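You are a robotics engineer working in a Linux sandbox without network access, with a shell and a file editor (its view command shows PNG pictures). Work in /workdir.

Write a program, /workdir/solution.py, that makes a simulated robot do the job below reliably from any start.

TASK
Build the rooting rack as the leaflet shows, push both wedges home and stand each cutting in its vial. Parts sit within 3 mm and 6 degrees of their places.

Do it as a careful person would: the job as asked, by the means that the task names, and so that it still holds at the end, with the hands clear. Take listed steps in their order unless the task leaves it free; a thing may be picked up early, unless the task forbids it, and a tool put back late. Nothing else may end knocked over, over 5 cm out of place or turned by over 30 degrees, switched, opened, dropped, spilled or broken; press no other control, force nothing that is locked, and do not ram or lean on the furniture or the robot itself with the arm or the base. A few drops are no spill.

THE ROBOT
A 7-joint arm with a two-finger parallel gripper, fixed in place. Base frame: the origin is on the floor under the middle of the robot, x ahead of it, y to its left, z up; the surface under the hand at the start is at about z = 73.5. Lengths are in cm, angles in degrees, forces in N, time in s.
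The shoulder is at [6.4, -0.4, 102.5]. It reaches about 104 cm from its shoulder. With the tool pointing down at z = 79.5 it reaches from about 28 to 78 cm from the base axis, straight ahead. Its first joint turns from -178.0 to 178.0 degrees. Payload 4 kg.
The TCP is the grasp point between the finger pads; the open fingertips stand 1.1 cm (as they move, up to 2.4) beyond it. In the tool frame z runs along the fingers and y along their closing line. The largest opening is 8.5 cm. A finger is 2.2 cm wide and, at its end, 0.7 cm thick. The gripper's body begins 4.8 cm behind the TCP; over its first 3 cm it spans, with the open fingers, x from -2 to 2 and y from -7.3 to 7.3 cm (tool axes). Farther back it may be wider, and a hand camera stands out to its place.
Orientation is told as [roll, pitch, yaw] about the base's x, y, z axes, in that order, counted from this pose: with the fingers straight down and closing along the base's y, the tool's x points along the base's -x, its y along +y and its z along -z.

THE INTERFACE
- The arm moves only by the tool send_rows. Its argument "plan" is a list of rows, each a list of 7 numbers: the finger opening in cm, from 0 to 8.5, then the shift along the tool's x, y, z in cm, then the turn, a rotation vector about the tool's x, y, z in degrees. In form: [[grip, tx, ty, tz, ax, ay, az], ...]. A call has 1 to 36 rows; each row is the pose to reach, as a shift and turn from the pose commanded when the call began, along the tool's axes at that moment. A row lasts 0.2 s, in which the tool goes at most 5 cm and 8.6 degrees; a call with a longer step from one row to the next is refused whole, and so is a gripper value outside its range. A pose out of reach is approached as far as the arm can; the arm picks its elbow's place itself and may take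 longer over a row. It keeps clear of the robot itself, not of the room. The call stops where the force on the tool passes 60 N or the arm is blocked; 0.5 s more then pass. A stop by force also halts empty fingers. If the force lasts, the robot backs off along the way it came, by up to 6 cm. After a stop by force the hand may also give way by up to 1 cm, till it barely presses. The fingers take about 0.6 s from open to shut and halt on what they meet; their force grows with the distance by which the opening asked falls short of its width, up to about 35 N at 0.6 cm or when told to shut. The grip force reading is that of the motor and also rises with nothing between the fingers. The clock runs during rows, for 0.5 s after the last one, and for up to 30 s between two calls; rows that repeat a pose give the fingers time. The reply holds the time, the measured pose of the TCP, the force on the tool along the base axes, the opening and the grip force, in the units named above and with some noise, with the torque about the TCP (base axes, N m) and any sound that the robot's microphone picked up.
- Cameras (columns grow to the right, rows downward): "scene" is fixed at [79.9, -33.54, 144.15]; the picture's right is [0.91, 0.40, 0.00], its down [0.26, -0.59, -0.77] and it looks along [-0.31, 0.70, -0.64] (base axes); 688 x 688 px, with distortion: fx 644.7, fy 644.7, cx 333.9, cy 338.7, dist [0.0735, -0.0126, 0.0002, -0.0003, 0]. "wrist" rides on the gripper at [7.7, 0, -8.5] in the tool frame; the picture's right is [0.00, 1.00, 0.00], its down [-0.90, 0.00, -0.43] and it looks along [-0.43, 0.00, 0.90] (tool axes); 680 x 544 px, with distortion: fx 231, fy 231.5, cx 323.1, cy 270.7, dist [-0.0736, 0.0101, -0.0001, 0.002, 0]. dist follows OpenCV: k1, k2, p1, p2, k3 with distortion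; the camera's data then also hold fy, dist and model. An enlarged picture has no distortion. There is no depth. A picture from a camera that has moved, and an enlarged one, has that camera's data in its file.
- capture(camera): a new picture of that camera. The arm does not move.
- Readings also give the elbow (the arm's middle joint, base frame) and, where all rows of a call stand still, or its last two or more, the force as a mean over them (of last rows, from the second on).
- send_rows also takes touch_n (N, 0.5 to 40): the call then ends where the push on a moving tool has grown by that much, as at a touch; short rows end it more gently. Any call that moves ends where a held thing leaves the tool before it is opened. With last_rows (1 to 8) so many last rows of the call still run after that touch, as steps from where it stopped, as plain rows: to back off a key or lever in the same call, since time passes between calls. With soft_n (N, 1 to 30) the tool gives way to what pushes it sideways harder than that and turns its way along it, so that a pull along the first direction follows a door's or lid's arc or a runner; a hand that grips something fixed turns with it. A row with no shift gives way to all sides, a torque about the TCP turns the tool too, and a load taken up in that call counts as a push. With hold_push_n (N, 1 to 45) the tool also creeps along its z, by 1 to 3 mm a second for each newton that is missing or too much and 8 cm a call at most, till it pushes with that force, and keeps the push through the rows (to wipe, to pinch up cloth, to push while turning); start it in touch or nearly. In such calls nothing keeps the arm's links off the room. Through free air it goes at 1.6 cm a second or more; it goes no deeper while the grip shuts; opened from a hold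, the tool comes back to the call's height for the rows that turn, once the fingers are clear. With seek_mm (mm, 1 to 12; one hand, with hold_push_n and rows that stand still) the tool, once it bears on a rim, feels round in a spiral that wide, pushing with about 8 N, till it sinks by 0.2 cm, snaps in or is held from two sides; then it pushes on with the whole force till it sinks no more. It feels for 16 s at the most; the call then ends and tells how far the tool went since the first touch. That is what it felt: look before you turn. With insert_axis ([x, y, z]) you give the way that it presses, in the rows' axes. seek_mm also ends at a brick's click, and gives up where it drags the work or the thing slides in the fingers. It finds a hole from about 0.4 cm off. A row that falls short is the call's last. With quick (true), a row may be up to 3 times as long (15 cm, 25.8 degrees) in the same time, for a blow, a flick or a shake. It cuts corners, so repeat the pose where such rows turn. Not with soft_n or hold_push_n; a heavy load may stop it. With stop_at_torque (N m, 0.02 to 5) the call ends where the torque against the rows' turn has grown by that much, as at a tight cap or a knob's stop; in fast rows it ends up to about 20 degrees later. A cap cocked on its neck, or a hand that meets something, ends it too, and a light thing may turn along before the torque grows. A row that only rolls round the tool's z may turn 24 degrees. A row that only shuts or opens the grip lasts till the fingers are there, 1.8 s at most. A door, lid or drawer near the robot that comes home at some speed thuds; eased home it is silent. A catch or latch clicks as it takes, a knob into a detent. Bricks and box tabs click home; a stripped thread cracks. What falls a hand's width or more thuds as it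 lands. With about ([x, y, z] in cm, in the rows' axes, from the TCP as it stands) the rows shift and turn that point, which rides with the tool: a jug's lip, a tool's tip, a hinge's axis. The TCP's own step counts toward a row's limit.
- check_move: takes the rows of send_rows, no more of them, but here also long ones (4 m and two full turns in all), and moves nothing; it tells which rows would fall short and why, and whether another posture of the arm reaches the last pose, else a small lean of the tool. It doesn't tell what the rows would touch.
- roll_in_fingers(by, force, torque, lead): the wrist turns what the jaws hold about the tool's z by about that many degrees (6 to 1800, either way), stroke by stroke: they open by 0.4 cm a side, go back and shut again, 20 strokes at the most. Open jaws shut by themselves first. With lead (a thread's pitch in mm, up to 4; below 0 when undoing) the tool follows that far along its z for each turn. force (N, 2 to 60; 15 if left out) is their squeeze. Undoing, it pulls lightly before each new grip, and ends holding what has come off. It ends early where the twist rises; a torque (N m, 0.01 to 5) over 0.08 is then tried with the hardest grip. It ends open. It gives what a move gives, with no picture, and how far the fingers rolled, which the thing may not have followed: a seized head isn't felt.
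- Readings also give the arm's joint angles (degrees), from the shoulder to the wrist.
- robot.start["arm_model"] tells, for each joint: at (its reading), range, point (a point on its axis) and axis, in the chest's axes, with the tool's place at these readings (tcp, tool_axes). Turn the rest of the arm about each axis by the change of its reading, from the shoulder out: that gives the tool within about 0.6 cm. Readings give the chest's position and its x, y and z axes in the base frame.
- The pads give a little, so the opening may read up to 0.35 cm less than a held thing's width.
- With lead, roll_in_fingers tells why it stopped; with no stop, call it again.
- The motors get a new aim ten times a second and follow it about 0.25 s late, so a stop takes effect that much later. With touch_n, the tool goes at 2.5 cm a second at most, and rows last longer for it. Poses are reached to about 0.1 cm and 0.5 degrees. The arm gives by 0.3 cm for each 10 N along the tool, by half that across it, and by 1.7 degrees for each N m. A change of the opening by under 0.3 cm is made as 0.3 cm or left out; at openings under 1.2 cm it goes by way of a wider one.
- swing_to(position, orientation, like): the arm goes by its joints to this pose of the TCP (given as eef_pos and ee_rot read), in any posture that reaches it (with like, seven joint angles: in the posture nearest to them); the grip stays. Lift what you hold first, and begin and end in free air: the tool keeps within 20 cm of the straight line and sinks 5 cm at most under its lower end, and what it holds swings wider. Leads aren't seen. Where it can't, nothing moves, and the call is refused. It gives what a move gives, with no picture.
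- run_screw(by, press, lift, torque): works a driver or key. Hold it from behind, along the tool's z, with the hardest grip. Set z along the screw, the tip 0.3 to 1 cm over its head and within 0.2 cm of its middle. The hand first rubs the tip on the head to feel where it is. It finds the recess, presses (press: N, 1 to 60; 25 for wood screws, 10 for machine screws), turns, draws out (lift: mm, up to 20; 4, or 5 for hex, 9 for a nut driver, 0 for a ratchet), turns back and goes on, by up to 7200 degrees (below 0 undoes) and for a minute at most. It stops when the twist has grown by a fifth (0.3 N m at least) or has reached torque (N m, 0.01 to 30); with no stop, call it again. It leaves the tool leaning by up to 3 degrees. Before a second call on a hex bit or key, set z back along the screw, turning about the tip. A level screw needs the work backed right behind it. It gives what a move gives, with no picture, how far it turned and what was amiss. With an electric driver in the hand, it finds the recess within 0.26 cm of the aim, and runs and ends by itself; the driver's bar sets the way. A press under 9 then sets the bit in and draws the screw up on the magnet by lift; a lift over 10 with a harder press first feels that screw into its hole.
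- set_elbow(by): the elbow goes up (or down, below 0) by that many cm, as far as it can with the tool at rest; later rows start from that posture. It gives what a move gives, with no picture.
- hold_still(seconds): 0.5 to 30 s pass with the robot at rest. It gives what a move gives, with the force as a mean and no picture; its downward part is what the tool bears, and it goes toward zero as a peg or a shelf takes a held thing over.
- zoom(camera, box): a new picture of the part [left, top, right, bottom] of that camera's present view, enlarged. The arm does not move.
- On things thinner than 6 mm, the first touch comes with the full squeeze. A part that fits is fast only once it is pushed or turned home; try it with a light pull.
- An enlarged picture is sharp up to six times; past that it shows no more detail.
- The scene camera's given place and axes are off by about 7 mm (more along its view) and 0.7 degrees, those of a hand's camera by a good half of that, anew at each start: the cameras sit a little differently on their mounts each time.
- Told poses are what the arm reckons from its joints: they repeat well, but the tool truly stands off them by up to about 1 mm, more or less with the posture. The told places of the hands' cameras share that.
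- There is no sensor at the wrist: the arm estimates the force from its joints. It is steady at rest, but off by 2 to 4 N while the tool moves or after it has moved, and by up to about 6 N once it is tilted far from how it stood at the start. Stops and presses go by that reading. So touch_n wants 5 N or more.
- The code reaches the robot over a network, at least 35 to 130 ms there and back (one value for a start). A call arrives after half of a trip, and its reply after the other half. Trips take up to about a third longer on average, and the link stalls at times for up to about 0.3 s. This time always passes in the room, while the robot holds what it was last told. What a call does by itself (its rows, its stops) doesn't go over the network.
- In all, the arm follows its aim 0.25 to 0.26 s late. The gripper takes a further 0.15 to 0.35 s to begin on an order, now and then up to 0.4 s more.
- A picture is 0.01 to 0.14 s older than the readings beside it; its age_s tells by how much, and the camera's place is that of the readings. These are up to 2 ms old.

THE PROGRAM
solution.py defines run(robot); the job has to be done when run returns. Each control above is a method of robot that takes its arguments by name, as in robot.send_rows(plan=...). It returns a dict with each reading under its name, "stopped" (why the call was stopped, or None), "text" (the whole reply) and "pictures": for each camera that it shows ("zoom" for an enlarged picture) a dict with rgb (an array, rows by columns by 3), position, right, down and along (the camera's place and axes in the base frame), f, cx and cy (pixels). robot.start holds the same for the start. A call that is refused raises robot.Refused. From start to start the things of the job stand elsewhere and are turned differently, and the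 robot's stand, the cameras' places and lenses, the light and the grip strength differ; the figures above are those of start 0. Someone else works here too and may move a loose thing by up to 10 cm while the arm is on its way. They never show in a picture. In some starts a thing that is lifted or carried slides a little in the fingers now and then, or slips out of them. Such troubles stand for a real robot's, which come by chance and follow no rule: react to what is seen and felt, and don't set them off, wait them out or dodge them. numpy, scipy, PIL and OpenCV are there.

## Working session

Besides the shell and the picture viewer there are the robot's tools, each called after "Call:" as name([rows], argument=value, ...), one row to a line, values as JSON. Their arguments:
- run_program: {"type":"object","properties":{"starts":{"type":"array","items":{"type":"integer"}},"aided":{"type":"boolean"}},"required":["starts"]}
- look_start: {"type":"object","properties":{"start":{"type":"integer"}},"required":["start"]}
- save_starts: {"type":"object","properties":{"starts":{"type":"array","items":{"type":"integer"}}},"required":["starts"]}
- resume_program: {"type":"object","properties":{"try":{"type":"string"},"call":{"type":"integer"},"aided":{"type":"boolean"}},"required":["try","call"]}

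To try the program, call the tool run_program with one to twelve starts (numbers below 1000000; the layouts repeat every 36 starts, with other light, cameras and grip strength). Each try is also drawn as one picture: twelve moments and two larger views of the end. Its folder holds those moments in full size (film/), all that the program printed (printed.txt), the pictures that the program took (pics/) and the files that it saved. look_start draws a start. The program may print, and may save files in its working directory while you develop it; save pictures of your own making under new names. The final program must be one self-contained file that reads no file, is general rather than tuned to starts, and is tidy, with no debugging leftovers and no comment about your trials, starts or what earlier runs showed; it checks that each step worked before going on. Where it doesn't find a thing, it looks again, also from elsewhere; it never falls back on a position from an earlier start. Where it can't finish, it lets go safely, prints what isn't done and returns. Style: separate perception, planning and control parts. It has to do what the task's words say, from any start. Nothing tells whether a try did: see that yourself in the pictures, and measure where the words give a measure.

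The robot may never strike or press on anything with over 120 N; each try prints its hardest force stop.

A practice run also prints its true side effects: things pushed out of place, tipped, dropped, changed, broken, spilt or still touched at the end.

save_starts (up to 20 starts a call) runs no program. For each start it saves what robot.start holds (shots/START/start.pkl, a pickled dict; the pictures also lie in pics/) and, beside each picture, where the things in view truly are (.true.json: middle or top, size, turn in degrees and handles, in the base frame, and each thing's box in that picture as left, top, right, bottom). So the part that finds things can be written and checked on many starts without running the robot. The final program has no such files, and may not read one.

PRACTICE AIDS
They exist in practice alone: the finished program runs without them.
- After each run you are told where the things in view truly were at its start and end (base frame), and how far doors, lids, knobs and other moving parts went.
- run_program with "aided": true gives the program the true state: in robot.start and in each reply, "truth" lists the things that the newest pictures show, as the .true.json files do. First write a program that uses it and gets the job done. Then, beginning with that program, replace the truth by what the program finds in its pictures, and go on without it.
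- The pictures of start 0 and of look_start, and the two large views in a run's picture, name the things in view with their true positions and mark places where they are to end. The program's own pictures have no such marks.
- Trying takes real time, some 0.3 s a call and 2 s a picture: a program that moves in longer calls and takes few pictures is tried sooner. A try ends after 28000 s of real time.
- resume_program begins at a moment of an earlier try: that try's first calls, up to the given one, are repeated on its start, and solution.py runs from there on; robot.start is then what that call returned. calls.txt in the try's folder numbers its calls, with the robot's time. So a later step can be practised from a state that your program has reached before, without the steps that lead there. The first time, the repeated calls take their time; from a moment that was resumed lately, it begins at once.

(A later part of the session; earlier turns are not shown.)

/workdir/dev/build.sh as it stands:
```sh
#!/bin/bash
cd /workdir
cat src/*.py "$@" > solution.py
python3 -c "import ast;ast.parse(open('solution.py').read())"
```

```bash
cd /workdir; cat src/30_kinematics.py src/32_paths.py src/34_transfers.py
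```

```text
# ==================================================================================================
# Planning: the arm's postures and paths
# ==================================================================================================

class Kinematics:
    """The arm's joints in the board frame. Every method works on many postures at once."""

    MARGIN = np.array([10, 8, 10, 6, 12, 6, 12])

    def __init__(self, model, chest):
        self.at, limits = np.array(model["at"]), np.array(model["range"])
        self.low, self.high = limits[:, 0] + self.MARGIN, limits[:, 1] - self.MARGIN
        self.low[3] = 14  # short of a straight elbow, where the arm loses its way
        self.points, self.axes = apply(chest, model["point"]), unit(model["axis"]) @ chest[:3, :3].T
        tool_axes = Rotation.from_matrix(np.transpose(model["tool_axes"])).as_matrix()
        self.tool = chest @ rigid(tool_axes, model["tcp"])
        self.shoulder, self.ahead = self.points[1], bearing(chest[:3, 0])

    def forward(self, q):
        """The tool's poses, and a point on each joint's axis with that axis."""
        poses, points, axes = np.tile(np.eye(4), (len(q), 1, 1)), [], []
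        for point, axis, angle in zip(self.points, self.axes, np.radians(q - self.at).T):
            points.append(poses[:, :3, :3] @ point + poses[:, :3, 3])
            axes.append(poses[:, :3, :3] @ axis)
            joint = np.tile(np.eye(4), (len(q), 1, 1))
            joint[:, :3, :3] = Rotation.from_rotvec(angle[:, None] * axis).as_matrix()
            joint[:, :3, 3] = point - joint[:, :3, :3] @ point
            poses = poses @ joint
        return poses @ self.tool, np.stack(points, 1), np.stack(axes, 1)

    def follow(self, goals, q, steps=12, limited=True, tolerance=0.1):
        """The postures near q, with the same elbow swivel, that come nearest to the goals."""
        q, lever = np.array(q, float), 20.0
        for _ in range(steps):
            poses, points, axes = self.forward(q)
            spin = Rotation.from_matrix(goals[:, :3, :3] @ poses[:, :3, :3].transpose(0, 2, 1))
            error = np.hstack([goals[:, :3, 3] - poses[:, :3, 3], lever * spin.as_rotvec()])
            rates = np.concatenate([np.cross(axes, poses[:, None, :3, 3] - points), lever * axes], 2)
            rates[:, 2] = 0
            damped = rates.transpose(0, 2, 1) @ rates + np.eye(6)
            step = np.degrees(rates @ np.linalg.solve(damped, error[..., None]))[..., 0]
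            q += step * np.minimum(1, 35 / (np.abs(step).max(1, keepdims=True) + 1e-9))
            q = np.clip(q, self.low, self.high) if limited else wrapped(q)
        return q, norm(error, axis=1) < tolerance

    def solve(self, goals):
        """Elbow-up postures for the goals, with the elbow swivelled least, and which are valid."""
        wrists = goals[:, :3, 3] - 31 * goals[:, :3, 2] - self.shoulder
        seeds = np.tile([0.0, 30, 0, 85, 0, 60, 0], (len(goals), 1))
        seeds[:, 0] = wrapped(bearing(wrists.T) - self.ahead)
        seeds[:, 6] = wrapped(bearing(goals[:, :3, 0].T) - bearing(wrists.T))
        plain, reached = self.follow(goals, seeds, 22, limited=False)
        best, costs = plain.copy(), np.full(len(goals), np.inf)
        for swivel, flip in itertools.product((0, -40, 40), (False, True)):
            todo = np.flatnonzero(reached & (costs > 0.5))
            if not len(todo):
                break
            q = plain[todo] + (0, 0, swivel, 0, 0, 0, 0)
            if flip:
                q = wrapped(q * (1, 1, 1, 1, 1, -1, 1) + (0, 0, 0, 0, 180, 0, 180))
            q, valid = self.follow(goals[todo], q, 12 if swivel else 3, limited=False)
            cost = np.where(valid & self.allowed(q), self.strain(q), np.inf)
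            better = cost < costs[todo]
            best[todo[better]], costs[todo[better]] = q[better], cost[better]
        return best, np.isfinite(costs)

    def allowed(self, q):
        return ((q >= self.low) & (q <= self.high)).all(1) & (q[:, 1] > -35)

    def strain(self, q):
        """Grows as joints near their limits, the wrist straightens, or the elbow swivels."""
        room = np.c_[np.minimum(q - self.low, self.high - q), np.abs(q[:, 5]) + 5]
        return (np.maximum(0, 1 - room / 25) ** 2).sum(1) + np.abs(q[:, 2]) / 100


def clearance(points, solids, most=2.0):
    """For each set of points, its least distance from the solids, up to a cap."""
    least = np.full(len(points), most)
    owner, points = np.repeat(np.arange(len(points)), points.shape[1]), points.reshape(-1, 3)
    low, high = points.min(0), points.max(0)
    for solid in solids:
        centre, reach = solid.pose[:3, 3], np.abs(solid.pose[:3, :3]) @ solid.half + most
        if (centre + reach > low).all() and (centre - reach < high).all():
            near = np.flatnonzero(points[:, 2] < centre[2] + reach[2])
            for axis in (0, 1):
                near = near[np.abs(points[near, axis] - centre[axis]) < reach[axis]]
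            np.minimum.at(least, owner[near], solid.distance(points[near]))
    return least


def carried(poses, points):
    """The points, given in the tool frame, at each of the tool's poses."""
    return points @ poses[:, :3, :3].transpose(0, 2, 1) + poses[:, None, :3, 3]


def arm_clearance(kinematics, q, solids):
    """How far forearm and wrist stay from the solids."""
    poses, joints, _ = kinematics.forward(q)
    wrist = joints[:, 5, None]
    ends = np.stack([joints[:, 3], poses[:, :3, 3] - 22 * poses[:, :3, 2]], 1)
    spine = np.hstack([wrist + share * (ends - wrist) for share in (0, 0.3, 0.6, 1)])
    return clearance(spine, solids, 8.0) - 5.5


def between(*postures):
    """Closely spaced postures along straight lines in joint space."""
    legs = [np.linspace(a, b, int(np.abs((b - a) * (2, 2, 1, 2, 1, 1, 1)).max() / 6) + 2)[1:]
            for a, b in zip(postures, postures[1:])]
    return np.vstack(legs)


def waypoints(kinematics, ends):
    """Postures that a route may pass: its ends, the same raised, and some strewn in between."""
    random, poses, found = np.random.default_rng(0), kinematics.forward(ends)[0], [ends]
    inward = unit((kinematics.shoulder - poses[:, :3, 3]) * (1, 1, 0))
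    for rise in (2, 4, 7, 11, 16, 22):
        raised = shift(rise * Z) @ poses
        above, reached = kinematics.follow(raised, found[-1])
        raised[~reached, :3, 3] += 0.4 * rise * inward[~reached]
        found.append(kinematics.follow(raised, above)[0])
    strewn = (ends[0] + random.random((60, 1)) * (ends[1] - ends[0]) + (0, -20, 0, 5, 0, 0, 0)
              + random.normal(size=(60, 7)) * (10, 12, 0, 12, 15, 15, 15))
    return np.vstack([*found, strewn[kinematics.allowed(strewn)]])


def plan_route(kinematics, start, goal, points, solids):
    """Postures to pass from start to goal that keep the points (tool frame) clear; or None."""
    ends = kinematics.forward(np.array([start, goal]))[0]
    tight = clearance(carried(ends, points), solids, 3.0) - 0.2

    def clear(postures):
        tools = kinematics.forward(postures)[0]
        away = norm(tools[:, None, :3, 3] - ends[:, :3, 3], axis=2)
        needed = np.minimum(2.8, (tight + 0.15 * np.maximum(0, away - 3)).min(1))
        return ((clearance(carried(tools, points), solids, 3.0) >= needed)
                & (arm_clearance(kinematics, postures, solids) > 0))

    nodes = waypoints(kinematics, np.array([start, goal]))
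    nodes = np.vstack([nodes[:2], nodes[2:][clear(nodes[2:])]])
    lengths = 15 + norm((nodes - nodes[:, None]) * (2, 2, 1, 1.5, 0.7, 0.7, 0.4), axis=2)
    passable = lru_cache(None)(lambda a, b: clear(between(nodes[a], nodes[b])).all())
    while True:
        toward_goal, path = dijkstra(lengths, indices=1, return_predecessors=True)[1], [0]
        if toward_goal[0] < 0:
            return None
        while path[-1] != 1:
            path.append(toward_goal[path[-1]])
        blocked = next((leg for leg in zip(path, path[1:]) if not passable(*leg)), None)
        if blocked is None:
            return nodes[path[1:]]
        lengths[blocked] = lengths[blocked[::-1]] = np.inf


def leaning(position, side, lean):
    """A tool pose with the camera towards the given bearing and the fingers leaning away from it."""
    return frame(position, -Z - np.tan(np.radians(lean)) * heading(side), heading(side))


def nearest_posture(kinematics, goal):
    q = kinematics.solve(goal[None])[0]
    return kinematics.follow(goal[None], np.clip(q, kinematics.low, kinematics.high))[0][0]


# ==================================================================================================
# Planning: grasps and transfers
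# ==================================================================================================

PLAY = 1.2          # by so much the fingers open wider than a part


@lru_cache(maxsize=None)
def hand_sweep(width):
    """The room that the hand takes up, open and shut on a part of this width."""
    shut = hand_skin(width)
    return np.vstack([hand_skin(width + PLAY), shut[shut[:, 2] > -3]]) if width else shut


@lru_cache(maxsize=None)
def grasps_of(kind):
    """The tool poses in the part's frame that fit round it, with their widths and costs."""
    grasps = []
    for pinch in kind.pinches:
        first = unit(np.cross(pinch.across, Z if pinch.across[2] == 0 else X))
        tools, costs = [], []
        for angle, side, (rank, depth) in itertools.product(
                range(0, 360, 10), (1, -1), enumerate(pinch.depths)):
            z = turn(pinch.across, angle)[:3, :3] @ first
            tools.append(frame(pinch.centre + (depth - fingertip(pinch.width)) * z, z,
                               side * np.cross(pinch.across, z)))
            costs.append(pinch.cost + 0.5 * rank)
        skin = hand_sweep(pinch.width)
        pads = (skin[:, 2] > -1.5) & (np.abs(skin[:, 1]) < pinch.width / 2 + 0.2)
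        room = clearance(carried(np.array(tools), skin[~pads]), kind.shape.solids, 0.3)
        grasps += [(tool, pinch.width, cost)
                   for tool, cost, free in zip(tools, costs, room > 0.12) if free]
    return tuple(map(np.array, zip(*grasps)))


@dataclass
class Transfer:
    """A way of taking a part to a goal."""
    part: Part
    grasp: np.ndarray       # the tool in the part's frame
    width: float
    goal: np.ndarray
    pick: np.ndarray        # the arm's postures at either end
    place: np.ndarray
    cost: float
    seat: Seat = None       # None for a move that only puts the part somewhere else


@dataclass
class Nudge:
    """A way of pushing a part that cannot be gripped where it lies, with the fingers shut."""
    part: Part
    tool: np.ndarray        # where the push starts, in the part's frame
    posture: np.ndarray
    stroke: np.ndarray      # how the tool moves from there
    goal: np.ndarray        # roughly where that takes the part


def hover_height(tools, width):
    """How far over each tool pose the hand is clear of everything loose."""
    tips = np.array([(x, 0, fingertip(width)) for x in span(1.1)])
    return np.maximum(4.0, ABOVE_VIALS - carried(tools, tips)[..., 2].min(1))


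class Planner:
    """Chooses grasps, and the moves that have to come first where a part cannot go directly."""

    def __init__(self, arm, bench):
        self.arm, self.bench = arm, bench

    @property
    def kinematics(self):
        return self.arm.kinematics

    def stations(self, tools, widths, without, entry=None):
        """The posture for each tool pose and what it costs; infinite where the hand cannot be.

        With an entry the pose is one of letting go: the hand comes that way and draws back.
        """
        postures, costs = np.zeros((len(tools), 7)), np.full(len(tools), np.inf)
        tilt = np.degrees(np.arccos(np.clip(-tools[:, 2, 2], -1, 1)))
        usable = (tilt < 82) & (np.abs(tools[:, 2, 1]) < (0.3 if entry is None else 1))
        solids = self.bench.solids(*without)
        for width in set(widths):
            at, skin = np.flatnonzero(usable & (widths == width)), hand_sweep(width)
            room = np.ones(len(at))
            ways = [(0 * Z, 0)] + ([] if entry is None else [(entry / 2, 0), (entry, 0), (0 * Z, 3)])
            for offset, back in ways:
                if len(at):
                    poses = shift(offset) @ tools[at] @ shift(0, 0, -back)
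                    room = np.minimum(room, self.room(poses, skin, without))
                    at, room = at[room > 0.2], room[room > 0.2]
            if not len(at):
                continue
            postures[at], valid = self.kinematics.solve(tools[at])
            above = tools[at].copy()
            above[:, :3, 3] += (hover_height(above, width)[:, None] * Z if entry is None
                                else entry + 3 * Z)
            q, reached = self.kinematics.follow(above, postures[at], 6, tolerance=1.0 if entry is None else 0.1)
            valid &= (reached & (np.abs(q - postures[at]).max(1) < 40)
                      & (arm_clearance(self.kinematics, postures[at], solids) > 0.5))
            cost = (4 * (1 - room) ** 2 + (tilt[at] / 50) ** 2
                    + self.kinematics.strain(postures[at]) + self.kinematics.strain(q))
            costs[at] = np.where(valid, cost, np.inf)
        return postures, costs

    def room(self, tools, skin, without):
        """The hand's clearance; the ground and the rack are better known than the rest."""
        points, bench = carried(tools, skin), self.bench
        ground = clearance(points, bench.GROUND, 0.4)
        room = np.minimum(clearance(points, bench.clutter(*without), 1.0),
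                          2.5 * np.minimum(ground, clearance(points, bench.rack(*without), 0.4)))
        return np.where(ground > 0.2, room, 0)

    def transfers(self, part, goals, entry, ignored=(), start=None):
        """The ways of taking a part to one of the goals with a single grasp, best first."""
        grasps, widths, costs = grasps_of(part.kind)
        without, start = (part, *ignored), part.pose if start is None else start
        strays = [solid for other in self.bench.loose() if other not in without
                  for solid in other.solids]
        goals = goals[clearance(carried(goals, part.kind.shape.skin), strays) > 0.5]
        picks, pick_costs = self.stations(start @ grasps, widths, without)
        ranked = [k for k in np.argsort(costs + pick_costs) if np.isfinite(pick_costs[k])]
        found = []
        while ranked and len(goals):
            if found and min(t.cost for t in found) < (costs + pick_costs)[ranked[0]] + 1.5:
                break
            batch, ranked = np.split(ranked, [max(8, 500 // len(goals))])
            k, j = np.array(list(itertools.product(batch, range(len(goals))))).T
            places, place_costs = self.stations(goals[j] @ grasps[k], widths[k], without, entry)
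            total = (costs + pick_costs)[k] + place_costs + np.abs(places - picks[k]).max(1) / 200
            found += [Transfer(part, grasps[k[i]], widths[k[i]], goals[j[i]], picks[k[i]], places[i],
                               total[i]) for i in np.flatnonzero(np.isfinite(total))]
            ranked = list(ranked)
        return sorted(found, key=lambda transfer: transfer.cost)

    def free_spots(self, part, rest):
        """Poses for setting a part down on the board, well away from the work still to come."""
        places = ground_grid((-40, 40), (-20, 4), 0, 2.0).reshape(-1, 3)
        centred = shift(-apply(rest, part.kind.shape.skin.mean(0)) * (1, 1, 0)) @ rest
        things = [s for s in self.bench.solids(part) if s not in self.bench.GROUND]
        needed = [*BASE.solids, *(solid for other in self.bench.loose(CHEEKS, SLATES, RAILS, WEDGES, VIALS)
                                  if other is not part for solid in other.solids)]
        merit = (0.5 * np.minimum(distance_from(needed, places + Z), 10)
                 - 0.3 * np.abs(norm((places - self.kinematics.shoulder)[:, :2], axis=1) - 50).clip(10))
        spots = []
        for yaw in range(0, 360, 30):
            poses = np.array([shift(place) @ turn(Z, yaw) @ centred for place in places])
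            points = carried(poses, part.kind.shape.skin[::3])
            room = clearance(points, things, 4.0)
            inside = box(BOARD_X, BOARD_Y, span(99)).distance(points).max(1) < -1.0
            score = np.where(inside & (room > 0.8), merit + room, -np.inf)
            for _ in range(2):
                best = np.argmax(score)
                if np.isfinite(score[best]):
                    spots.append(poses[best])
                score[norm(places - places[best], axis=1) < 8] = -np.inf
        return np.array(spots).reshape(-1, 4, 4)

    def aside(self, part, depth=1):
        """A transfer that gets a part out of the way, or first one that hinders this."""
        rest = max(part.kind.rests, key=lambda rest: rest[2, :3] @ part.pose[2, :3])
        spots = self.free_spots(part, rest)
        return (next(iter(self.transfers(part, spots, Z)), None)
                or (self.clearing(part, spots, Z, depth - 1) if depth else None))

    def clearing(self, part, goals, entry, depth=1):
        """A transfer that takes away something loose that is in the way."""
        ends = np.array([part.points.mean(0), goals[0, :3, 3]])
        near = sorted(((distance_from(other.solids, ends).min(), k, other) for k, other in enumerate(
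            self.bench.known(VIALS, WEDGES, *CUTTINGS.values())) if other is not part))
        suspects = [other for distance, _, other in near if distance < 14][:4]
        if not suspects or not self.transfers(part, goals, entry, suspects):
            return None
        for count in range(1, len(suspects) + 1):
            for group in itertools.combinations(suspects, count):
                if self.transfers(part, goals, entry, group):
                    move = next(filter(None, (self.aside(other, depth) for other in group)), None)
                    if move:
                        return move
        return None

    def staging(self, part, goals, entry):
        """A transfer to a spot from which another grasp takes the part to its goal."""
        for drop, rest in itertools.product((0, 0.6) if part.kind is WEDGES else (0,), part.kind.rests):
            options = {}
            for move in self.transfers(part, shift(drop * Z) @ self.free_spots(part, rest), Z):
                if len(options) < 6 and move.goal.tobytes() not in options:
                    onward = self.transfers(part, goals, entry, start=shift(-drop * Z) @ move.goal)
                    options[move.goal.tobytes()] = onward and (move.cost + onward[0].cost, move)
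            if any(options.values()):
                return min(filter(None, options.values()), key=lambda option: option[0])[1]
        return None

    def pushers(self, part, middle, way):
        """Poses of the shut hand just behind a part that is to be pushed one way."""
        poses, backs = [], np.arange(0.8, 4, 0.2)
        outward = unit((middle - self.kinematics.shoulder) * (1, 1, 0))
        for side, lean in itertools.product(range(0, 360, 90), (0, 0.15, 0.4)):
            tip = frame(middle + 0.4 * Z, lean * outward - Z, heading(bearing(way) + side))
            tools = np.array([shift(-back * way) @ tip @ shift(0, 0, -fingertip(0)) for back in backs])
            clear = clearance(carried(tools, hand_skin(0)), part.solids) > 0.14
            poses += [tools[np.argmax(clear)]] if clear.any() else []
        return np.array(poses).reshape(-1, 4, 4)

    def nudging(self, part):
        """A push that gets a part to where the fingers fit round it."""
        shape, (grasps, widths, costs) = part.kind.shape, grasps_of(part.kind)
        body = part.solids[0].pose[:3, 3]
        things = [solid for solid in self.bench.solids(part) if solid not in self.bench.GROUND]
        along = bearing(apply(part.pose, np.ptp(shape.skin, axis=0) ** 4) - part.pose[:3, 3])
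        best = np.inf, None
        for angle, distance in itertools.product(range(0, 360, 30), (2.0, 3.5, 5.0)):
            way = heading(along + angle)
            path = np.array([shift(d * way) @ part.pose for d in np.linspace(0, distance, 6)])
            room = clearance(carried(path, shape.skin), things)
            jam = max(0, min(room[0], 0) - room.min())
            tools = self.pushers(part, body, way)
            if jam > 0.8 or not len(tools):
                continue
            postures, start_costs = self.stations(tools, np.zeros(len(tools)), [part])
            stroke = (distance + 0.3) * way
            cost = start_costs + self.stations(shift(stroke) @ tools, np.zeros(len(tools)), [part])[1]
            k = np.argmin(cost)
            cost = cost[k] + 0.3 * distance + 6 * jam + abs(np.sin(np.radians(angle)))
            if cost < best[0]:
                cost += (costs + self.stations(path[-1] @ grasps, widths, [part])[1]).min()
            if cost < best[0]:
                best = cost, Nudge(part, inv(part.pose) @ tools[k], postures[k], stroke, path[-1])
        return best[1]

    def next_move(self, seat):
        """The next transfer towards filling the seat; None if there is none."""
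        parts, goals = self.bench.known(seat.kind), seat.poses(self.bench.base)
        parts.sort(key=lambda part: norm(part.pose[:3, 3] - goals[0, :3, 3]))
        for part in parts:
            for move in self.transfers(part, goals, seat.entry):
                return replace(move, seat=seat)
        for helper in (self.clearing, self.staging):
            for part in parts:
                move = helper(part, goals, seat.entry)
                if move:
                    return move
        return next(filter(None, (self.nudging(part) for part in parts if part.kind is not VIALS)), None)

    def onward(self, move, goals, entry):
        """The best way on to one of the goals with the grasp that the hand has; None if none."""
        widths = np.full(len(goals), move.width)
        places, costs = self.stations(goals @ move.grasp, widths, [move.part], entry)
        best = np.argmin(costs + np.abs(places - self.arm.joints).max(1) / 100)
        return replace(move, goal=goals[best], place=places[best]) if costs[best] < np.inf else None

    def retreat(self, move):
        """A way of putting down the part in the hand; None if there is none."""
        spots = np.concatenate([self.free_spots(move.part, rest) for rest in move.part.kind.rests])
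        return self.onward(replace(move, seat=None), spots, Z) if len(spots) else None
```

```bash
cd /workdir; cat src/40_control.py src/50_scout.py
```

```text
# ==================================================================================================
# Control
# ==================================================================================================

class Setback(Exception):
    """A step did not work out; the job looks again and retries."""


class NoWay(Setback):
    """No free route for the arm was found."""


class Slipped(Setback):
    """What the fingers held has left them."""


class GiveUp(Exception):
    """The job cannot be finished."""


class Arm:
    """Moves the hand and takes pictures, all in the board frame."""

    def __init__(self, robot):
        self.robot, self.reading, self.opening, self.gripping = robot, robot.start, 8.5, False
        self.mount_errors = {"wrist": np.eye(4), "scene": np.eye(4)}
        self.told_aim, self.readings = told_tool(robot.start), 1
        self.set_board(np.eye(4))

    def set_board(self, board):
        start = self.robot.start
        chest = rigid(np.transpose(start["chest axes"]), start["chest position"])
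        self.board, self.kinematics = board, Kinematics(start["arm_model"], inv(board) @ chest)

    @property
    def tool(self):
        return inv(self.board) @ told_tool(self.reading)

    @property
    def aim(self):
        """The pose last commanded, from which the next rows count."""
        return inv(self.board) @ self.told_aim

    @property
    def joints(self):
        return np.array(self.reading["joint angles"])

    @property
    def width(self):
        return self.reading["grip_width"]

    def locate(self, view):
        return view.locate(self.board, self.mount_errors[view.name])

    def view(self, picture, camera):
        return self.locate(View(picture, camera, self.reading))

    def look(self, camera="wrist"):
        return self.view(self.robot.capture(camera=camera)["pictures"][camera], camera)

    def zoom(self, view, points):
        """An enlarged picture of the part of the present view in which the points lie."""
        uv = np.clip(view.project(points), 0, view.size)
        low, high = uv.min(0), uv.max(0)
        half = np.clip((0.55 * (high - low) / view.size).max(), 0.085, 0.5) * view.size
        middle = np.clip((low + high) / 2, half, view.size - half)
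        bounds = [int(edge) for edge in (*(middle - half), *(middle + half))]
        return self.view(self.robot.zoom(camera=view.name, box=bounds)["pictures"]["zoom"], view.name)

    def note(self, reading, expected, may_touch=False):
        """Takes in a reading; tells whether the move ended at a touch."""
        self.reading, stopped = reading, reading["stopped"]
        lag = untwist(inv(expected) @ told_tool(reading))  # poses scatter, so the aim is averaged
        self.readings = 1 if norm(lag[:3]) > 0.2 or norm(lag[3:]) > 1 else min(self.readings + 1, 6)
        self.told_aim = expected @ twist(lag / self.readings)
        if self.gripping and (self.width < self.opening + 0.12 or "left the tool" in str(stopped)):
            self.gripping = False
            raise Slipped("it slipped out of the fingers")
        if stopped and not may_touch:
            raise Setback(f"the arm was {stopped}")
        return bool(stopped)

    def send(self, steps, **options):
        plan = [[float(self.opening), *map(float, step)] for step in steps]
        return self.note(self.robot.send_rows(plan=plan, **options),
                         self.told_aim @ twist(steps[-1]), "touch_n" in options)

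    def trace(self, poses, stride=4.0, **options):
        """Takes the tool through closely spaced poses; tells whether it ended at a touch."""
        poses = list(poses)
        while poses:
            origin, steps = inv(self.aim), [np.zeros(6)]
            while poses and len(steps) < 30 and norm(steps[-1][3:]) < 130:
                step = untwist(origin @ poses.pop(0))
                change = step - steps[-1]
                count = int(max(norm(change[:3]) / stride, norm(change[3:]) / 8.2)) + 1
                steps += list(np.linspace(steps[-1], step, count + 1)[1:])
            if self.send(steps[1:], **options):
                return True
        return False

    def glide(self, goal, stride=2.0, **options):
        """Moves in a straight line."""
        start = self.aim
        step = untwist(inv(start) @ goal)
        count = int(max(norm(step[:3]) / stride, norm(step[3:]) / 5)) + 1
        return self.trace([start @ twist(step * (k + 1) / count) for k in range(count)], **options)

    def grip(self, opening):
        self.opening, self.gripping = opening, False
        self.send([np.zeros(6)])

    def swing(self, posture):
        """Goes by the joints, in halves where the whole way is refused."""
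        told = self.board @ self.kinematics.forward(posture[None])[0][0]
        angles = Rotation.from_matrix(told[:3, :3] @ FINGERS_DOWN).as_euler("xyz", degrees=True)
        try:
            self.note(self.robot.swing_to(position=told[:3, 3].tolist(), like=posture.tolist(),
                                          orientation=angles.tolist()), told)
        except self.robot.Refused:
            if np.abs(posture - self.joints).max() < 30:
                self.trace(self.kinematics.forward(between(self.joints, posture))[0])
            else:
                self.swing((self.joints + posture) / 2)
                self.swing(posture)

    def travel(self, posture, points, solids):
        """Takes the arm to a posture, keeping the points (tool frame) clear of the solids."""
        route = plan_route(self.kinematics, self.joints, posture, points, solids)
        if route is None:
            raise NoWay("no free way for the arm")
        for stage in route:
            change = np.abs(stage - self.joints)
            if change[[0, 2, 4, 6]].max() > 20:
                self.swing(stage)
            elif change.max() > 0.5:
                self.trace(self.kinematics.forward(between(self.joints, stage))[0])


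# ==================================================================================================
# Perception with the arm's help: keeping track of the bench
# ==================================================================================================

# Where the hand stands, to which side of it the camera is, and how far the fingers lean.
SURVEY = [((20, -11, 22), 180, 12), ((-8, -11, 23), 180, 20), ((-39, -9, 22), 180, 5),
          ((-30, -8, 22), 90, -10), ((0, -5, 22), 90, -62), ((0, -8, 22), 90, -10),
          ((31, -8, 20), 90, -10), ((38, -9, 20), 0, 5), ((8, -11, 23), 0, 20), ((-22, -9, 22), 0, 12)]
UNSEEN_LEAFLET = box(span(50), (0, 40), (-1, 0)).moved(shift(0, 10, 0) @ LEAFLET_LEAN)


class Scout:
    """Takes pictures and brings the bench up to date with them."""

    def __init__(self, arm, bench):
        self.arm, self.bench, self.searches = arm, bench, 0
        self.elusive = set()    # parts that seemed gone, and turned out not to be

    def tour(self, stops, solids):
        """Wrist views from the given stops, raised where something tall stands."""
        arm, views = self.arm, []
        arm.grip(8.5)
        skin = hand_skin(arm.opening)
        for stop in stops if arm.joints[6] > 0 else stops[::-1]:
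            tools = np.array([shift(rise * Z) @ leaning(*stop) for rise in range(0, 20, 2)])
            tool = tools[np.argmax(clearance(carried(tools, skin), solids, 3.0))]
            try:
                arm.travel(nearest_posture(arm.kinematics, tool), skin, solids)
            except NoWay:
                continue
            views.append(arm.look())
        return views

    def get_bearings(self):
        """Locates the board and calibrates both cameras; gives the wrist views that did it."""
        arm = self.arm
        views = [arm.view(picture, camera) for camera, picture in arm.robot.start["pictures"].items()]
        for _ in range(3):
            arm.set_board(np.eye(4))
            arm.set_board(guess_board([arm.locate(view) for view in views]))
            afar = self.sight([shift(x, -7, 0)[:3, 3] + span(np.array([13, 12, 0]))
                               for x in (-24, 0, 24)], "scene")
            tour = self.tour(SURVEY, [BLANKET.swollen(2.0), UNSEEN_LEAFLET])
            board, _ = fit_pose(tour, LANDMARKS, np.eye(4), (1.2, 1.2, 0.4, 0, 0, 1.2))
            arm.set_board(arm.board @ board)
            board, mount, support = calibrate([arm.locate(view) for view in tour])
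            if support > 0.6:
                arm.set_board(arm.board @ board)
                arm.mount_errors.update(wrist=mount, scene=scene_mount([*map(arm.locate, afar)]))
                return [*map(arm.locate, tour)]
            views += [*tour, afar[0]]
        raise GiveUp("the work board was not found")

    def survey(self):
        """Finds board, leaflet and parts; gives the order of the cuttings on the leaflet."""
        bench, views = self.bench, self.get_bearings()
        bench.reference = board_colour(views)
        bench.leaflet, _ = find_leaflet(views, bench.reference)
        self.find_lost(views)
        for distance in (0, 4, -4):
            order = read_leaflet(views, bench.leaflet)
            if order:
                return order
            x, y, _ = bench.leaflet[:3, 3]
            views += self.tour([((x + distance, y - 12, 17), 90, -55)], bench.obstacles())
        raise GiveUp("the leaflet could not be read")

    def find_lost(self, views):
        """Looks in the views for every part whose whereabouts are unknown."""
        bench = self.bench
        finder = Finder(views, bench.reference, bench.hiders())
        finder.discount("glass", moved(LEAFLET.solids, bench.leaflet))
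        for part in bench.parts:
            finder.discount(part.kind.colours[0][0], part.solids)
        behind_leaflet = box(span(22), (-1, 40), (-2, 30)).moved(
            frame(bench.leaflet[:3, 3], Z, bench.leaflet[:3, 0]))
        for part in bench.lost():
            hiders, spread = bench.hiders(), (0.3, 0.3, 0.3, 4, 4, 4 if part.kind.turns else 0)
            solids = [behind_leaflet, *OFF_TABLE, *hiders,
                      *(solid for other in bench.parts for solid in other.solids)]
            pose, sure = best_fit([finder.find(part.kind, solids, hiders),
                                   *(fit_pose(views, part.kind.shape, hint, spread, hiders)
                                     for hint in part.hints)])
            if sure > 0.25:
                part.pose = pose
                finder.discount(part.kind.colours[0][0], part.solids)
                if part.hints and gap(pose, part.hints[0])[0] < 0.6:
                    self.elusive.add(part)

    def review(self, views, parts):
        """Checks that loose parts still show where they were; tells whether all do."""
        for part in parts:
            hiders = self.bench.hiders(part)
            pose, support = settle_pose(views, part.kind, part.pose, 0.3, 4, hiders)
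            if colour_share(views, part, self.bench.reference, hiders) < 0.1:
                part.lose()
        return all(part.pose is not None for part in parts)

    def search(self):
        """Looks over the whole table again, each time from other places."""
        self.searches += 1
        aside = 3 * heading(137 * self.searches) + self.searches % 3 * Z
        views = self.tour([(place + aside, side, lean) for place, side, lean in SURVEY if lean > -45],
                          self.bench.obstacles())
        self.review(views, self.bench.known())
        self.find_lost(views)

    def sight(self, regions, camera="wrist"):
        """A wide view, and an enlarged one of each set of points."""
        wide = self.arm.look(camera)
        return [wide, *(self.arm.zoom(wide, points) for points in regions)]

    def check_around(self, view, part):
        """Makes sure that nothing near the hand has been moved, maybe into its way."""
        near = [other for other in self.bench.known() if other not in {part, *self.elusive}
                and norm((other.points.mean(0) - self.arm.tool[:3, 3])[:2]) < 20]
        if not self.review([view], near):
            raise Setback("something close by is not where it was")

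    def confirm(self, part):
        """Takes a close look at a loose part and corrects its pose; gives the wide view."""
        views, hiders = self.sight([part.points]), self.bench.hiders(part)
        pose, support = best_fit(settle_pose(views, part.kind, part.pose, reach, yaw, hiders)
                                 for reach, yaw in ((0.3, 4), (1.0, 12)))
        if part.kind is VIALS and abs(pose[2, 2]) < 0.5:  # lying, its ends look much alike
            flipped = pose @ shift(VIAL_LENGTH * Z) @ turn(X, 180)
            pose, support = max((pose, support), settle_pose(views, VIALS, flipped, 0.2, 1, hiders),
                                key=lambda fit: fit[1])
        distance, angle = gap(pose, part.pose)
        share = colour_share(views, replace(part, pose=pose), self.bench.reference, hiders)
        if not (support > 0.22 if part in self.elusive else support > 0.33 and not share < 0.1):
            part.lose()
            raise Setback(f"the {part.kind.name} is not where it was")
        part.pose = pose
        if distance > 1.0 or angle > 15:
            raise Setback(f"the {part.kind.name} lies otherwise than it seemed")
        return views[0]

    def in_hand(self, views, move):
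        """Measures how the part sits between the fingers, which flatten a soft one."""
        tool, part = self.arm.tool, move.part
        flat = tool @ np.diag([1, self.arm.width / move.width if part.kind.give else 1, 1, 1])
        pose, _ = best_fit(fit_pose(views, part.kind.shape, flat @ inv(move.grasp), spread,
                                    self.bench.hiders(part), tool, trust=100)
                           for spread in ((0.12, 0.1, 0.12, 0.3, 1, 0.3), (0.7, 0.1, 0.7, 0.5, 9, 0.5)))
        move.grasp = twist(untwist(inv(pose) @ flat))

    def follow_rack(self, views, about):
        """Corrects the pose of the rack, which stands loose, if it has clearly shifted."""
        bench = self.bench
        by, _ = best_fit(fit_pose(views, bench.rack_top(), np.eye(4), (reach, reach, 0, 0, 0, yaw),
                                  bench.hiders(), about) for reach, yaw in ((0.15, 0.4), (0.8, 3)))
        distance, angle = gap(about, by @ about)
        if distance > 0.2 or angle > 0.5:
            bench.move_rack(by)

    def at_rack(self, seat):
        """Views of a seat from both cameras, each trued to the rack as it shows there."""
        bench = self.bench
        middle = bench.base @ seat.pose
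        regions = [apply(middle, mouth + span(np.full(3, 3.5))) for mouth in seat.mouths]
        views = self.sight(regions)
        self.follow_rack(views, middle)
        views += self.sight(regions, "scene")[1:]
        for view in views:
            across = frame(middle[:3, 3], np.mean(regions, (0, 1)) - view.eye, view.camera[:3, 0])
            seen, _ = fit_pose([view], bench.rack_top(), np.eye(4), (0.1, 0.1, 0, 0, 0, 0),
                               bench.hiders(), across)
            view.camera = inv(seen) @ view.camera
        return views

    def seated(self, seat, part, place):
        """Measures a part that should be at a place on the base; tells whether it is."""
        views, hiders = self.at_rack(seat), self.bench.hiders(part)
        spread = np.array([0.08, 0.08, 0.08, 0.6, 0.6, 0.6 if part.kind.turns else 0])
        part.pose, support = best_fit(
            fit_pose(views, part.kind.shape, self.bench.base @ place, scale * spread, hiders, trust=100)
            for scale in (1, 7))
        if support < 0.2:
            part.lose()
        return part.pose is not None and seat.takes(self.bench.base, part.pose)
```

```bash
cd /workdir; cat src/60_job.py; dev/build.sh dev/log.py
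```

```text
# ==================================================================================================
# Control: picking, placing and fitting
# ==================================================================================================

TOUCH = 8.0     # N; a push that counts as a touch
SQUEEZE = 1.0   # by so much the opening asked falls short of a part's width


# Where to aim after each miss: along the hand camera's line of sight, which it judges worst, and across.
FEELERS = 0.12 * np.array([(0, 0), (0, 0), (1, 0), (-1, 0), (0, 1), (0, -1), (2, 0), (-2, 0)])


class Hand:
    """Carries out transfers, checking each step by sight and touch."""

    def __init__(self, arm, bench, scout, planner):
        self.arm, self.bench, self.scout, self.planner = arm, bench, scout, planner
        self.move = None    # the transfer whose part is in the fingers

    @property
    def load(self):
        return [self.move.part] if self.move else []

    def points(self):
        """The hand and what it holds, in the tool frame."""
        held = [apply(inv(self.move.grasp), part.kind.shape.skin) for part in self.load]
        return np.vstack([hand_skin(round(self.arm.width, 1)), *held])

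    def over(self, tool, posture):
        """The same pose, raised till hand and load are clear of everything loose, and its posture."""
        tool = shift(max(0, ABOVE_VIALS - apply(tool, self.points())[:, 2].min()) * Z) @ tool
        postures, reached = self.arm.kinematics.follow(tool[None], posture[None])
        return tool if reached[0] else self.arm.kinematics.forward(postures)[0][0], postures[0]

    def rise(self):
        self.arm.glide(self.over(self.arm.aim, self.arm.joints)[0], 3.0)

    def go_over(self, tool, posture):
        self.arm.travel(self.over(tool, posture)[1], self.points(), self.bench.obstacles(*self.load))

    def lower(self, tool):
        """Goes straight to a pose near things; nothing should be met on the way."""
        if self.arm.glide(tool, touch_n=TOUCH):
            raise Setback("the hand met something")

    def reach(self, part, grasp, width, posture):
        """Brings the hand to a pose that is given in a part's frame, looking at the part on the way."""
        self.arm.grip(width and width + PLAY)
        self.go_over(shift(3.5 * Z) @ part.pose @ grasp, posture)
        self.scout.check_around(self.scout.confirm(part), part)
        while True:
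            tool = part.pose @ grasp
            if self.planner.room(tool[None], hand_sweep(width), [part])[0] < 0.06:
                raise Setback(f"no room for the fingers at the {part.kind.name}")
            if self.arm.tool[2, 3] < tool[2, 3] + 5:
                return self.lower(tool)
            self.lower(shift(2.5 * Z) @ tool)
            self.scout.confirm(part)

    def nudge(self, push):
        arm, part = self.arm, push.part
        self.reach(part, push.tool, 0, push.posture)
        arm.glide(shift(push.stroke) @ arm.aim, 0.3, touch_n=6)
        arm.glide(shift(-0.3 * unit(push.stroke)) @ arm.aim)
        part.pose = push.goal
        part.lose()
        self.rise()

    def pick(self, move):
        arm, part = self.arm, move.part
        self.reach(part, move.grasp, move.width, move.pick)
        arm.grip(max(0, move.width - SQUEEZE))
        if arm.width < arm.opening + 0.15 or not -0.3 < move.width - arm.width < 0.3 + part.kind.give:
            arm.grip(move.width + PLAY)
            part.lose()
            raise Setback(f"the {part.kind.name} was not gripped")
        self.move, arm.gripping = move, True
        part.lose()
        arm.glide(shift(1.5 * Z) @ arm.aim, 0.5)
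        self.rise()

    def let_go(self):
        arm, move, self.move = self.arm, self.move, None
        arm.grip(move.width + PLAY)
        arm.glide(arm.aim @ shift(0, 0, -3), 1.0)

    def inspect(self, goals, entry):
        """Looks at the load with both cameras, and plans anew if it has slid in the fingers."""
        move, before = self.move, self.move.grasp
        region = [apply(self.arm.tool @ inv(before), move.part.kind.shape.skin)]
        self.scout.in_hand(self.scout.sight(region) + self.scout.sight(region, "scene")[1:], move)
        distance, angle = gap(before, move.grasp)
        if distance > 0.4 or angle > 4:
            self.move = self.planner.onward(move, goals, entry) or self.planner.retreat(move) or move
            raise Setback(f"the {move.part.kind.name} has slid in the fingers")

    def set_down(self):
        arm, move = self.arm, self.move
        self.go_over(move.goal @ move.grasp, move.place)
        self.inspect(move.goal[None], Z)
        self.lower(shift(1.0 * Z) @ move.goal @ move.grasp)
        arm.glide(move.goal @ move.grasp, 0.2, touch_n=6)
        self.let_go()
        drop = max(0, apply(move.goal, move.part.kind.shape.skin)[:, 2].min())
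        move.part.pose = shift(-drop * Z) @ move.goal
        self.rise()

    def slide_in(self, place):
        """Feeds the load into its seat, by sight and till a touch; tells whether it went in."""
        arm, bench, move, seat = self.arm, self.bench, self.move, self.move.seat
        length, out, misses = norm(seat.entry), unit(seat.entry), 0

        def tool_at(distance, aside=0):
            return bench.base @ shift(distance * out + aside) @ place @ move.grasp

        self.lower(tool_at(length + 0.8, 0.2 * Z))
        for _ in range(len(FEELERS) + 3):
            views = self.scout.at_rack(seat)
            self.scout.in_hand(views, move)
            left = (inv(bench.base) @ arm.tool @ inv(move.grasp) - place)[:3, 3] @ out
            if left < (0.45 if out[2] else 0.12):
                return True
            sideways = unit(np.cross(out, views[0].eye - arm.tool[:3, 3]))
            aside = FEELERS[min(misses, len(FEELERS) - 1)] @ [np.cross(out, sideways), sideways]
            # Pushed from the side, the rack gives way unfelt; so a wedge only just enters at first.
            end = -0.08 if out[2] or left < length - 0.3 else length - 0.6
            to_go, misses = [min(left + 0.4, length + 0.3)], misses + bool(out[2] or end > 0)
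            while to_go[-1] > end:
                to_go.append(max(end, to_go[-1] - (0.4 if 1.6 < to_go[-1] < length - 0.5 else 0.12)))
            arm.glide(tool_at(to_go[0], aside), 0.5)
            arm.trace([tool_at(distance, aside) for distance in to_go[1:]], touch_n=6)
        arm.glide(tool_at(length + 0.8), 0.5)
        return False

    def fit(self):
        """Takes the load to its seat and lets go of it there."""
        bench, move, seat, part = self.bench, self.move, self.move.seat, self.move.part
        place = inv(bench.base) @ move.goal
        self.go_over(shift(seat.entry + Z) @ move.goal @ move.grasp, move.place)
        self.inspect(seat.poses(bench.base), seat.entry)
        part.hints = part.hints[0], move.goal
        if not self.slide_in(place):
            self.move = self.planner.retreat(move) or move
            raise Setback(f"the {part.kind.name} would not go in")
        self.let_go()
        if not self.scout.seated(seat, part, place):
            raise Setback(f"the {part.kind.name} does not sit in its place")
        bench.accept(seat, part)
        self.rise()

    def recover(self):
        """Gets the hand back into free air after a setback."""
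        with suppress(Setback):
            if self.move and not self.arm.gripping:
                self.let_go()
            self.rise()

    def withdraw(self):
        """Puts down whatever is in the fingers, and takes the hand well up."""
        for _ in range(4):
            with suppress(Setback):
                self.recover()
                if self.move:
                    back = replace(self.move, goal=self.move.part.hints[0], place=self.move.pick)
                    self.move = self.planner.retreat(self.move) or back
                    self.set_down()
                self.go_over(shift(8 * Z) @ self.arm.aim, self.arm.joints)
                return


# ==================================================================================================
# The job
# ==================================================================================================

ATTEMPTS = 16   # transfers and setbacks that one seat may take


class Job:
    def __init__(self, robot):
        self.arm, self.bench, self.seats = Arm(robot), Bench(), []
        self.scout = Scout(self.arm, self.bench)
        self.planner = Planner(self.arm, self.bench)
        self.hand = Hand(self.arm, self.bench, self.scout, self.planner)
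        self.unfound = []   # what the last search did not turn up

    def begin(self, seat):
        """Takes up the part that has to move next, or pushes it free."""
        bench = self.bench
        if bench.lost() != self.unfound or not bench.known(seat.kind):
            self.scout.search()
            self.unfound = bench.lost()
        for part in bench.known(seat.kind):
            if seat.takes(bench.base, part.pose):
                return bench.accept(seat, part)
        move = self.planner.next_move(seat)
        if move is None:
            for part in bench.known(seat.kind):
                part.lose()
            raise Setback(f"no {seat.kind.name} is to be had")
        return self.hand.nudge(move) if isinstance(move, Nudge) else self.hand.pick(move)

    def step(self, seat):
        if not self.hand.move:
            self.begin(seat)
        if self.hand.move:
            self.hand.fit() if self.hand.move.seat else self.hand.set_down()

    def fill(self, seat):
        for _ in range(ATTEMPTS):
            try:
                self.step(seat)
            except Setback as setback:
                print(f"{seat.name}: {setback}")
                self.hand.recover()
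            if seat.part:
                return
        raise GiveUp(f"the {seat.name} could not be fitted")

    def run(self):
        try:
            self.seats = rack_seats(self.scout.survey())
            self.unfound = self.bench.lost()
            for seat in self.seats:
                self.fill(seat)
        except GiveUp as reason:
            print(f"Giving up: {reason}.")
        self.hand.withdraw()
        undone = [seat.name for seat in self.seats if not seat.part]
        print("Not done:", ", ".join(undone) or "nothing")


def run(robot):
    Job(robot).run()
```

Call:
run_program(starts=[19,1,6])

```text
start 19: the program ran to its end; ended at 553 s after 599 calls; force stops 0; side effects: none; picture: runs/023_start19/film.png
truly, at the start (base frame, cm): side cheek middle [60.6, -37.9, 79.6], turned -135.0 degrees; locking wedge middle [61.2, -33.8, 75.4], turned -68.0 degrees; side cheek middle [28.7, -69.8, 79.6], turned -135.0 degrees; locking wedge middle [32.9, -48.2, 75.4], turned 32.0 degrees; top rail middle [31.2, -40.4, 76.1], turned -135.0 degrees; rooting vial middle [47.3, -18.3, 79.9], turned 71.0 degrees; tradescantia cutting middle [21.0, -79.4, 75.8], turned 166.0 degrees; rooting vial middle [49.1, -28.6, 79.9], turned -73.0 degrees; pothos cutting middle [43.2, -41.6, 75.8], turned 139.0 degrees; rooting vial middle [66.0, -16.3, 79.9], turned 20.0 degrees; coleus cutting middle [11.3, -67.8, 75.8], turned -43.0 degrees; rooting vial middle [55.9, -52.2, 79.9], turned 132.0 degrees; philodendron cutting middle [5.7, -63.7, 75.8], turned 155.0 degrees; slate sign middle [69.0, -30.9, 76.8], turned -135.0 degrees; work board middle [38.5, -47.7, 76.6], turned -135.0 degrees; rooting rack base middle [43.6, -52.8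, 75.4], turned -135.0 degrees
truly, at the end (base frame, cm): side cheek middle [49.7, -48.2, 80.2], turned -137.0 degrees; locking wedge middle [19.9, -50.3, 75.4], turned 165.0 degrees; side cheek middle [29.7, -67.2, 80.2], turned -137.0 degrees; locking wedge middle [55.8, -13.8, 75.4], turned -105.0 degrees; top rail middle [39.7, -57.7, 82.9], turned -137.0 degrees; rooting vial middle [45.7, -20.3, 79.9], turned 71.0 degrees; tradescantia cutting middle [18.8, -80.9, 75.8], turned 165.0 degrees; rooting vial middle [47.5, -30.6, 79.9], turned -73.0 degrees; pothos cutting middle [41.6, -43.5, 75.8], turned 139.0 degrees; rooting vial middle [64.5, -18.3, 79.9], turned 20.0 degrees; coleus cutting middle [8.5, -70.4, 75.8], turned -50.0 degrees; rooting vial middle [54.2, -54.2, 79.9], turned 132.0 degrees; philodendron cutting middle [4.3, -65.6, 75.8], turned 156.0 degrees; slate sign middle [37.3, -55.1, 77.2], turned -137.0 degrees; work board middle [36.8, -49.6, 76.6], turned -135.0 degrees; rooting rack base middle [39.7, -57.7, 75.4], turned -137.0 degrees
left cheek: the cheek has slid in the fingers
left wedge: the wedge would not go in
left wedge: the wedge would not go in
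left wedge: the wedge would not go in
left wedge: the wedge is not where it was
left wedge: the hand met something
left wedge: the hand met something
left wedge: the hand met something
left wedge: the hand met something
left wedge: the hand met something
left wedge: the hand met something
left wedge: the hand met something
left wedge: the hand met something
left wedge: the hand met something
Giving up: the left wedge could not be fitted.
Not done: left wedge, right wedge, vial 1, vial 2, vial 3, vial 4, purple cutting, green cutting, red cutting, yellow cutting
calls 599 real 790 t 553.0

start 1: the program ran to its end; ended at 762 s after 753 calls; force stops 0; side effects: none; picture: runs/023_start1/film.png
truly, at the start (base frame, cm): side cheek middle [54.6, 6.0, 79.6], turned -90.0 degrees; locking wedge middle [51.6, 18.6, 75.4], turned -178.0 degrees; side cheek middle [54.7, -39.0, 79.6], turned -90.0 degrees; locking wedge middle [56.2, -42.7, 75.4], turned -164.0 degrees; top rail middle [35.7, -16.5, 76.1], turned -90.0 degrees; rooting vial middle [31.1, 11.1, 79.9], turned -141.0 degrees; tradescantia cutting middle [34.7, -45.6, 75.7], turned 115.0 degrees; rooting vial middle [45.4, 23.7, 79.9], turned 136.0 degrees; pothos cutting middle [39.1, -58.0, 75.7], turned 22.0 degrees; rooting vial middle [69.1, 13.8, 74.9], turned 89.0 degrees; coleus cutting middle [46.9, -55.7, 75.8], turned -86.0 degrees; rooting vial middle [42.4, -17.2, 79.9], turned -109.0 degrees; philodendron cutting middle [50.2, -48.3, 75.8], turned -1.0 degrees; slate sign middle [55.6, 17.0, 76.8], turned -90.0 degrees; work board middle [45.9, -16.5, 76.6], turned -90.0 degrees
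truly, at the end (base frame, cm): side cheek middle [53.1, -2.7, 80.2], turned -90.0 degrees; locking wedge middle [51.6, 18.6, 75.4], turned -178.0 degrees; side cheek middle [53.1, -30.3, 80.2], turned -90.0 degrees; locking wedge middle [56.2, -42.7, 75.4], turned -164.0 degrees; top rail middle [61.2, -3.3, 75.3], turned -80.0 degrees; rooting vial middle [31.1, 11.1, 79.9], turned -141.0 degrees; tradescantia cutting middle [34.7, -45.6, 75.7], turned 115.0 degrees; rooting vial middle [45.4, 23.7, 79.9], turned 136.0 degrees; pothos cutting middle [39.1, -58.0, 75.7], turned 22.0 degrees; rooting vial middle [69.1, 13.8, 74.9], turned 89.0 degrees; coleus cutting middle [46.9, -55.7, 75.8], turned -86.0 degrees; rooting vial middle [42.4, -17.2, 79.9], turned -109.0 degrees; philodendron cutting middle [50.2, -48.3, 75.8], turned -1.0 degrees; slate sign middle [49.7, -16.5, 77.2], turned -90.0 degrees; work board middle [45.9, -16.5, 76.6], turned -90.0 degrees; rooting rack base middle [53.2, -16.5, 75.4], turned -90.0 degrees
top rail: the top rail would not go in
top rail: the top rail would not go in
top rail: the top rail has slid in the fingers
top rail: the top rail would not go in
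top rail: the top rail would not go in
top rail: the top rail has slid in the fingers
top rail: the top rail does not sit in its place
top rail: the top rail does not sit in its place
top rail: the top rail is not where it was
top rail: no top rail is to be had
top rail: no top rail is to be had
top rail: no top rail is to be had
top rail: no top rail is to be had
top rail: no top rail is to be had
top rail: no top rail is to be had
top rail: no top rail is to be had
Giving up: the top rail could not be fitted.
Not done: top rail, left wedge, right wedge, vial 1, vial 2, vial 3, vial 4, purple cutting, green cutting, red cutting, yellow cutting
calls 753 real 1058 t 761.9

start 6: the program ran to its end; ended at 1434 s after 695 calls; force stops 0; side effects: none; picture: runs/023_start6/film.png
truly, at the start (base frame, cm): side cheek middle [27.3, 50.0, 79.6], turned -45.0 degrees; locking wedge middle [24.6, 66.0, 74.1], turned -44.0 degrees; side cheek middle [59.1, 18.1, 79.6], turned -45.0 degrees; locking wedge middle [49.4, 11.2, 75.4], turned -102.0 degrees; top rail middle [29.8, 20.6, 76.1], turned -45.0 degrees; rooting vial middle [38.1, 25.5, 79.9], turned 130.0 degrees; tradescantia cutting middle [62.0, 2.4, 75.8], turned 135.0 degrees; rooting vial middle [27.3, 33.0, 79.9], turned -179.0 degrees; pothos cutting middle [59.5, -9.7, 75.7], turned 42.0 degrees; rooting vial middle [48.2, 38.1, 79.9], turned 32.0 degrees; coleus cutting middle [44.0, 2.7, 75.8], turned -100.0 degrees; rooting vial middle [41.1, 45.3, 79.9], turned 158.0 degrees; philodendron cutting middle [57.9, 8.4, 75.8], turned -63.0 degrees; slate sign middle [20.3, 58.4, 76.8], turned -45.0 degrees
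truly, at the end (base frame, cm): side cheek middle [32.5, 42.8, 80.2], turned -45.0 degrees; locking wedge middle [29.5, 63.0, 74.1], turned -50.0 degrees; side cheek middle [51.9, 23.3, 80.2], turned -45.0 degrees; locking wedge middle [49.4, 11.2, 75.4], turned -102.0 degrees; top rail middle [42.2, 33.0, 82.9], turned -45.0 degrees; rooting vial middle [38.1, 25.5, 79.9], turned 130.0 degrees; tradescantia cutting middle [62.0, 2.4, 75.8], turned 135.0 degrees; rooting vial middle [27.3, 33.0, 79.9], turned -179.0 degrees; pothos cutting middle [59.5, -9.7, 75.7], turned 42.0 degrees; rooting vial middle [48.2, 38.1, 79.9], turned 32.0 degrees; coleus cutting middle [44.0, 2.7, 75.8], turned -100.0 degrees; rooting vial middle [41.1, 45.3, 79.9], turned 158.0 degrees; philodendron cutting middle [57.9, 8.4, 75.8], turned -63.0 degrees; slate sign middle [39.7, 30.6, 77.2], turned -45.0 degrees; leaflet middle [54.2, 54.0, 86.8], turned -44.0 degrees; rooting rack base middle [42.2, 33.0, 75.4], turned -45.0 degrees
right cheek: the cheek has slid in the fingers
slate: it slipped out of the fingers
left wedge: the wedge is not where it was
left wedge: the wedge is not where it was
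Giving up: the left wedge could not be fitted.
Not done: left wedge, right wedge, vial 1, vial 2, vial 3, vial 4, purple cutting, green cutting, red cutting, yellow cutting
calls 695 real 1271 t 1434.2
```

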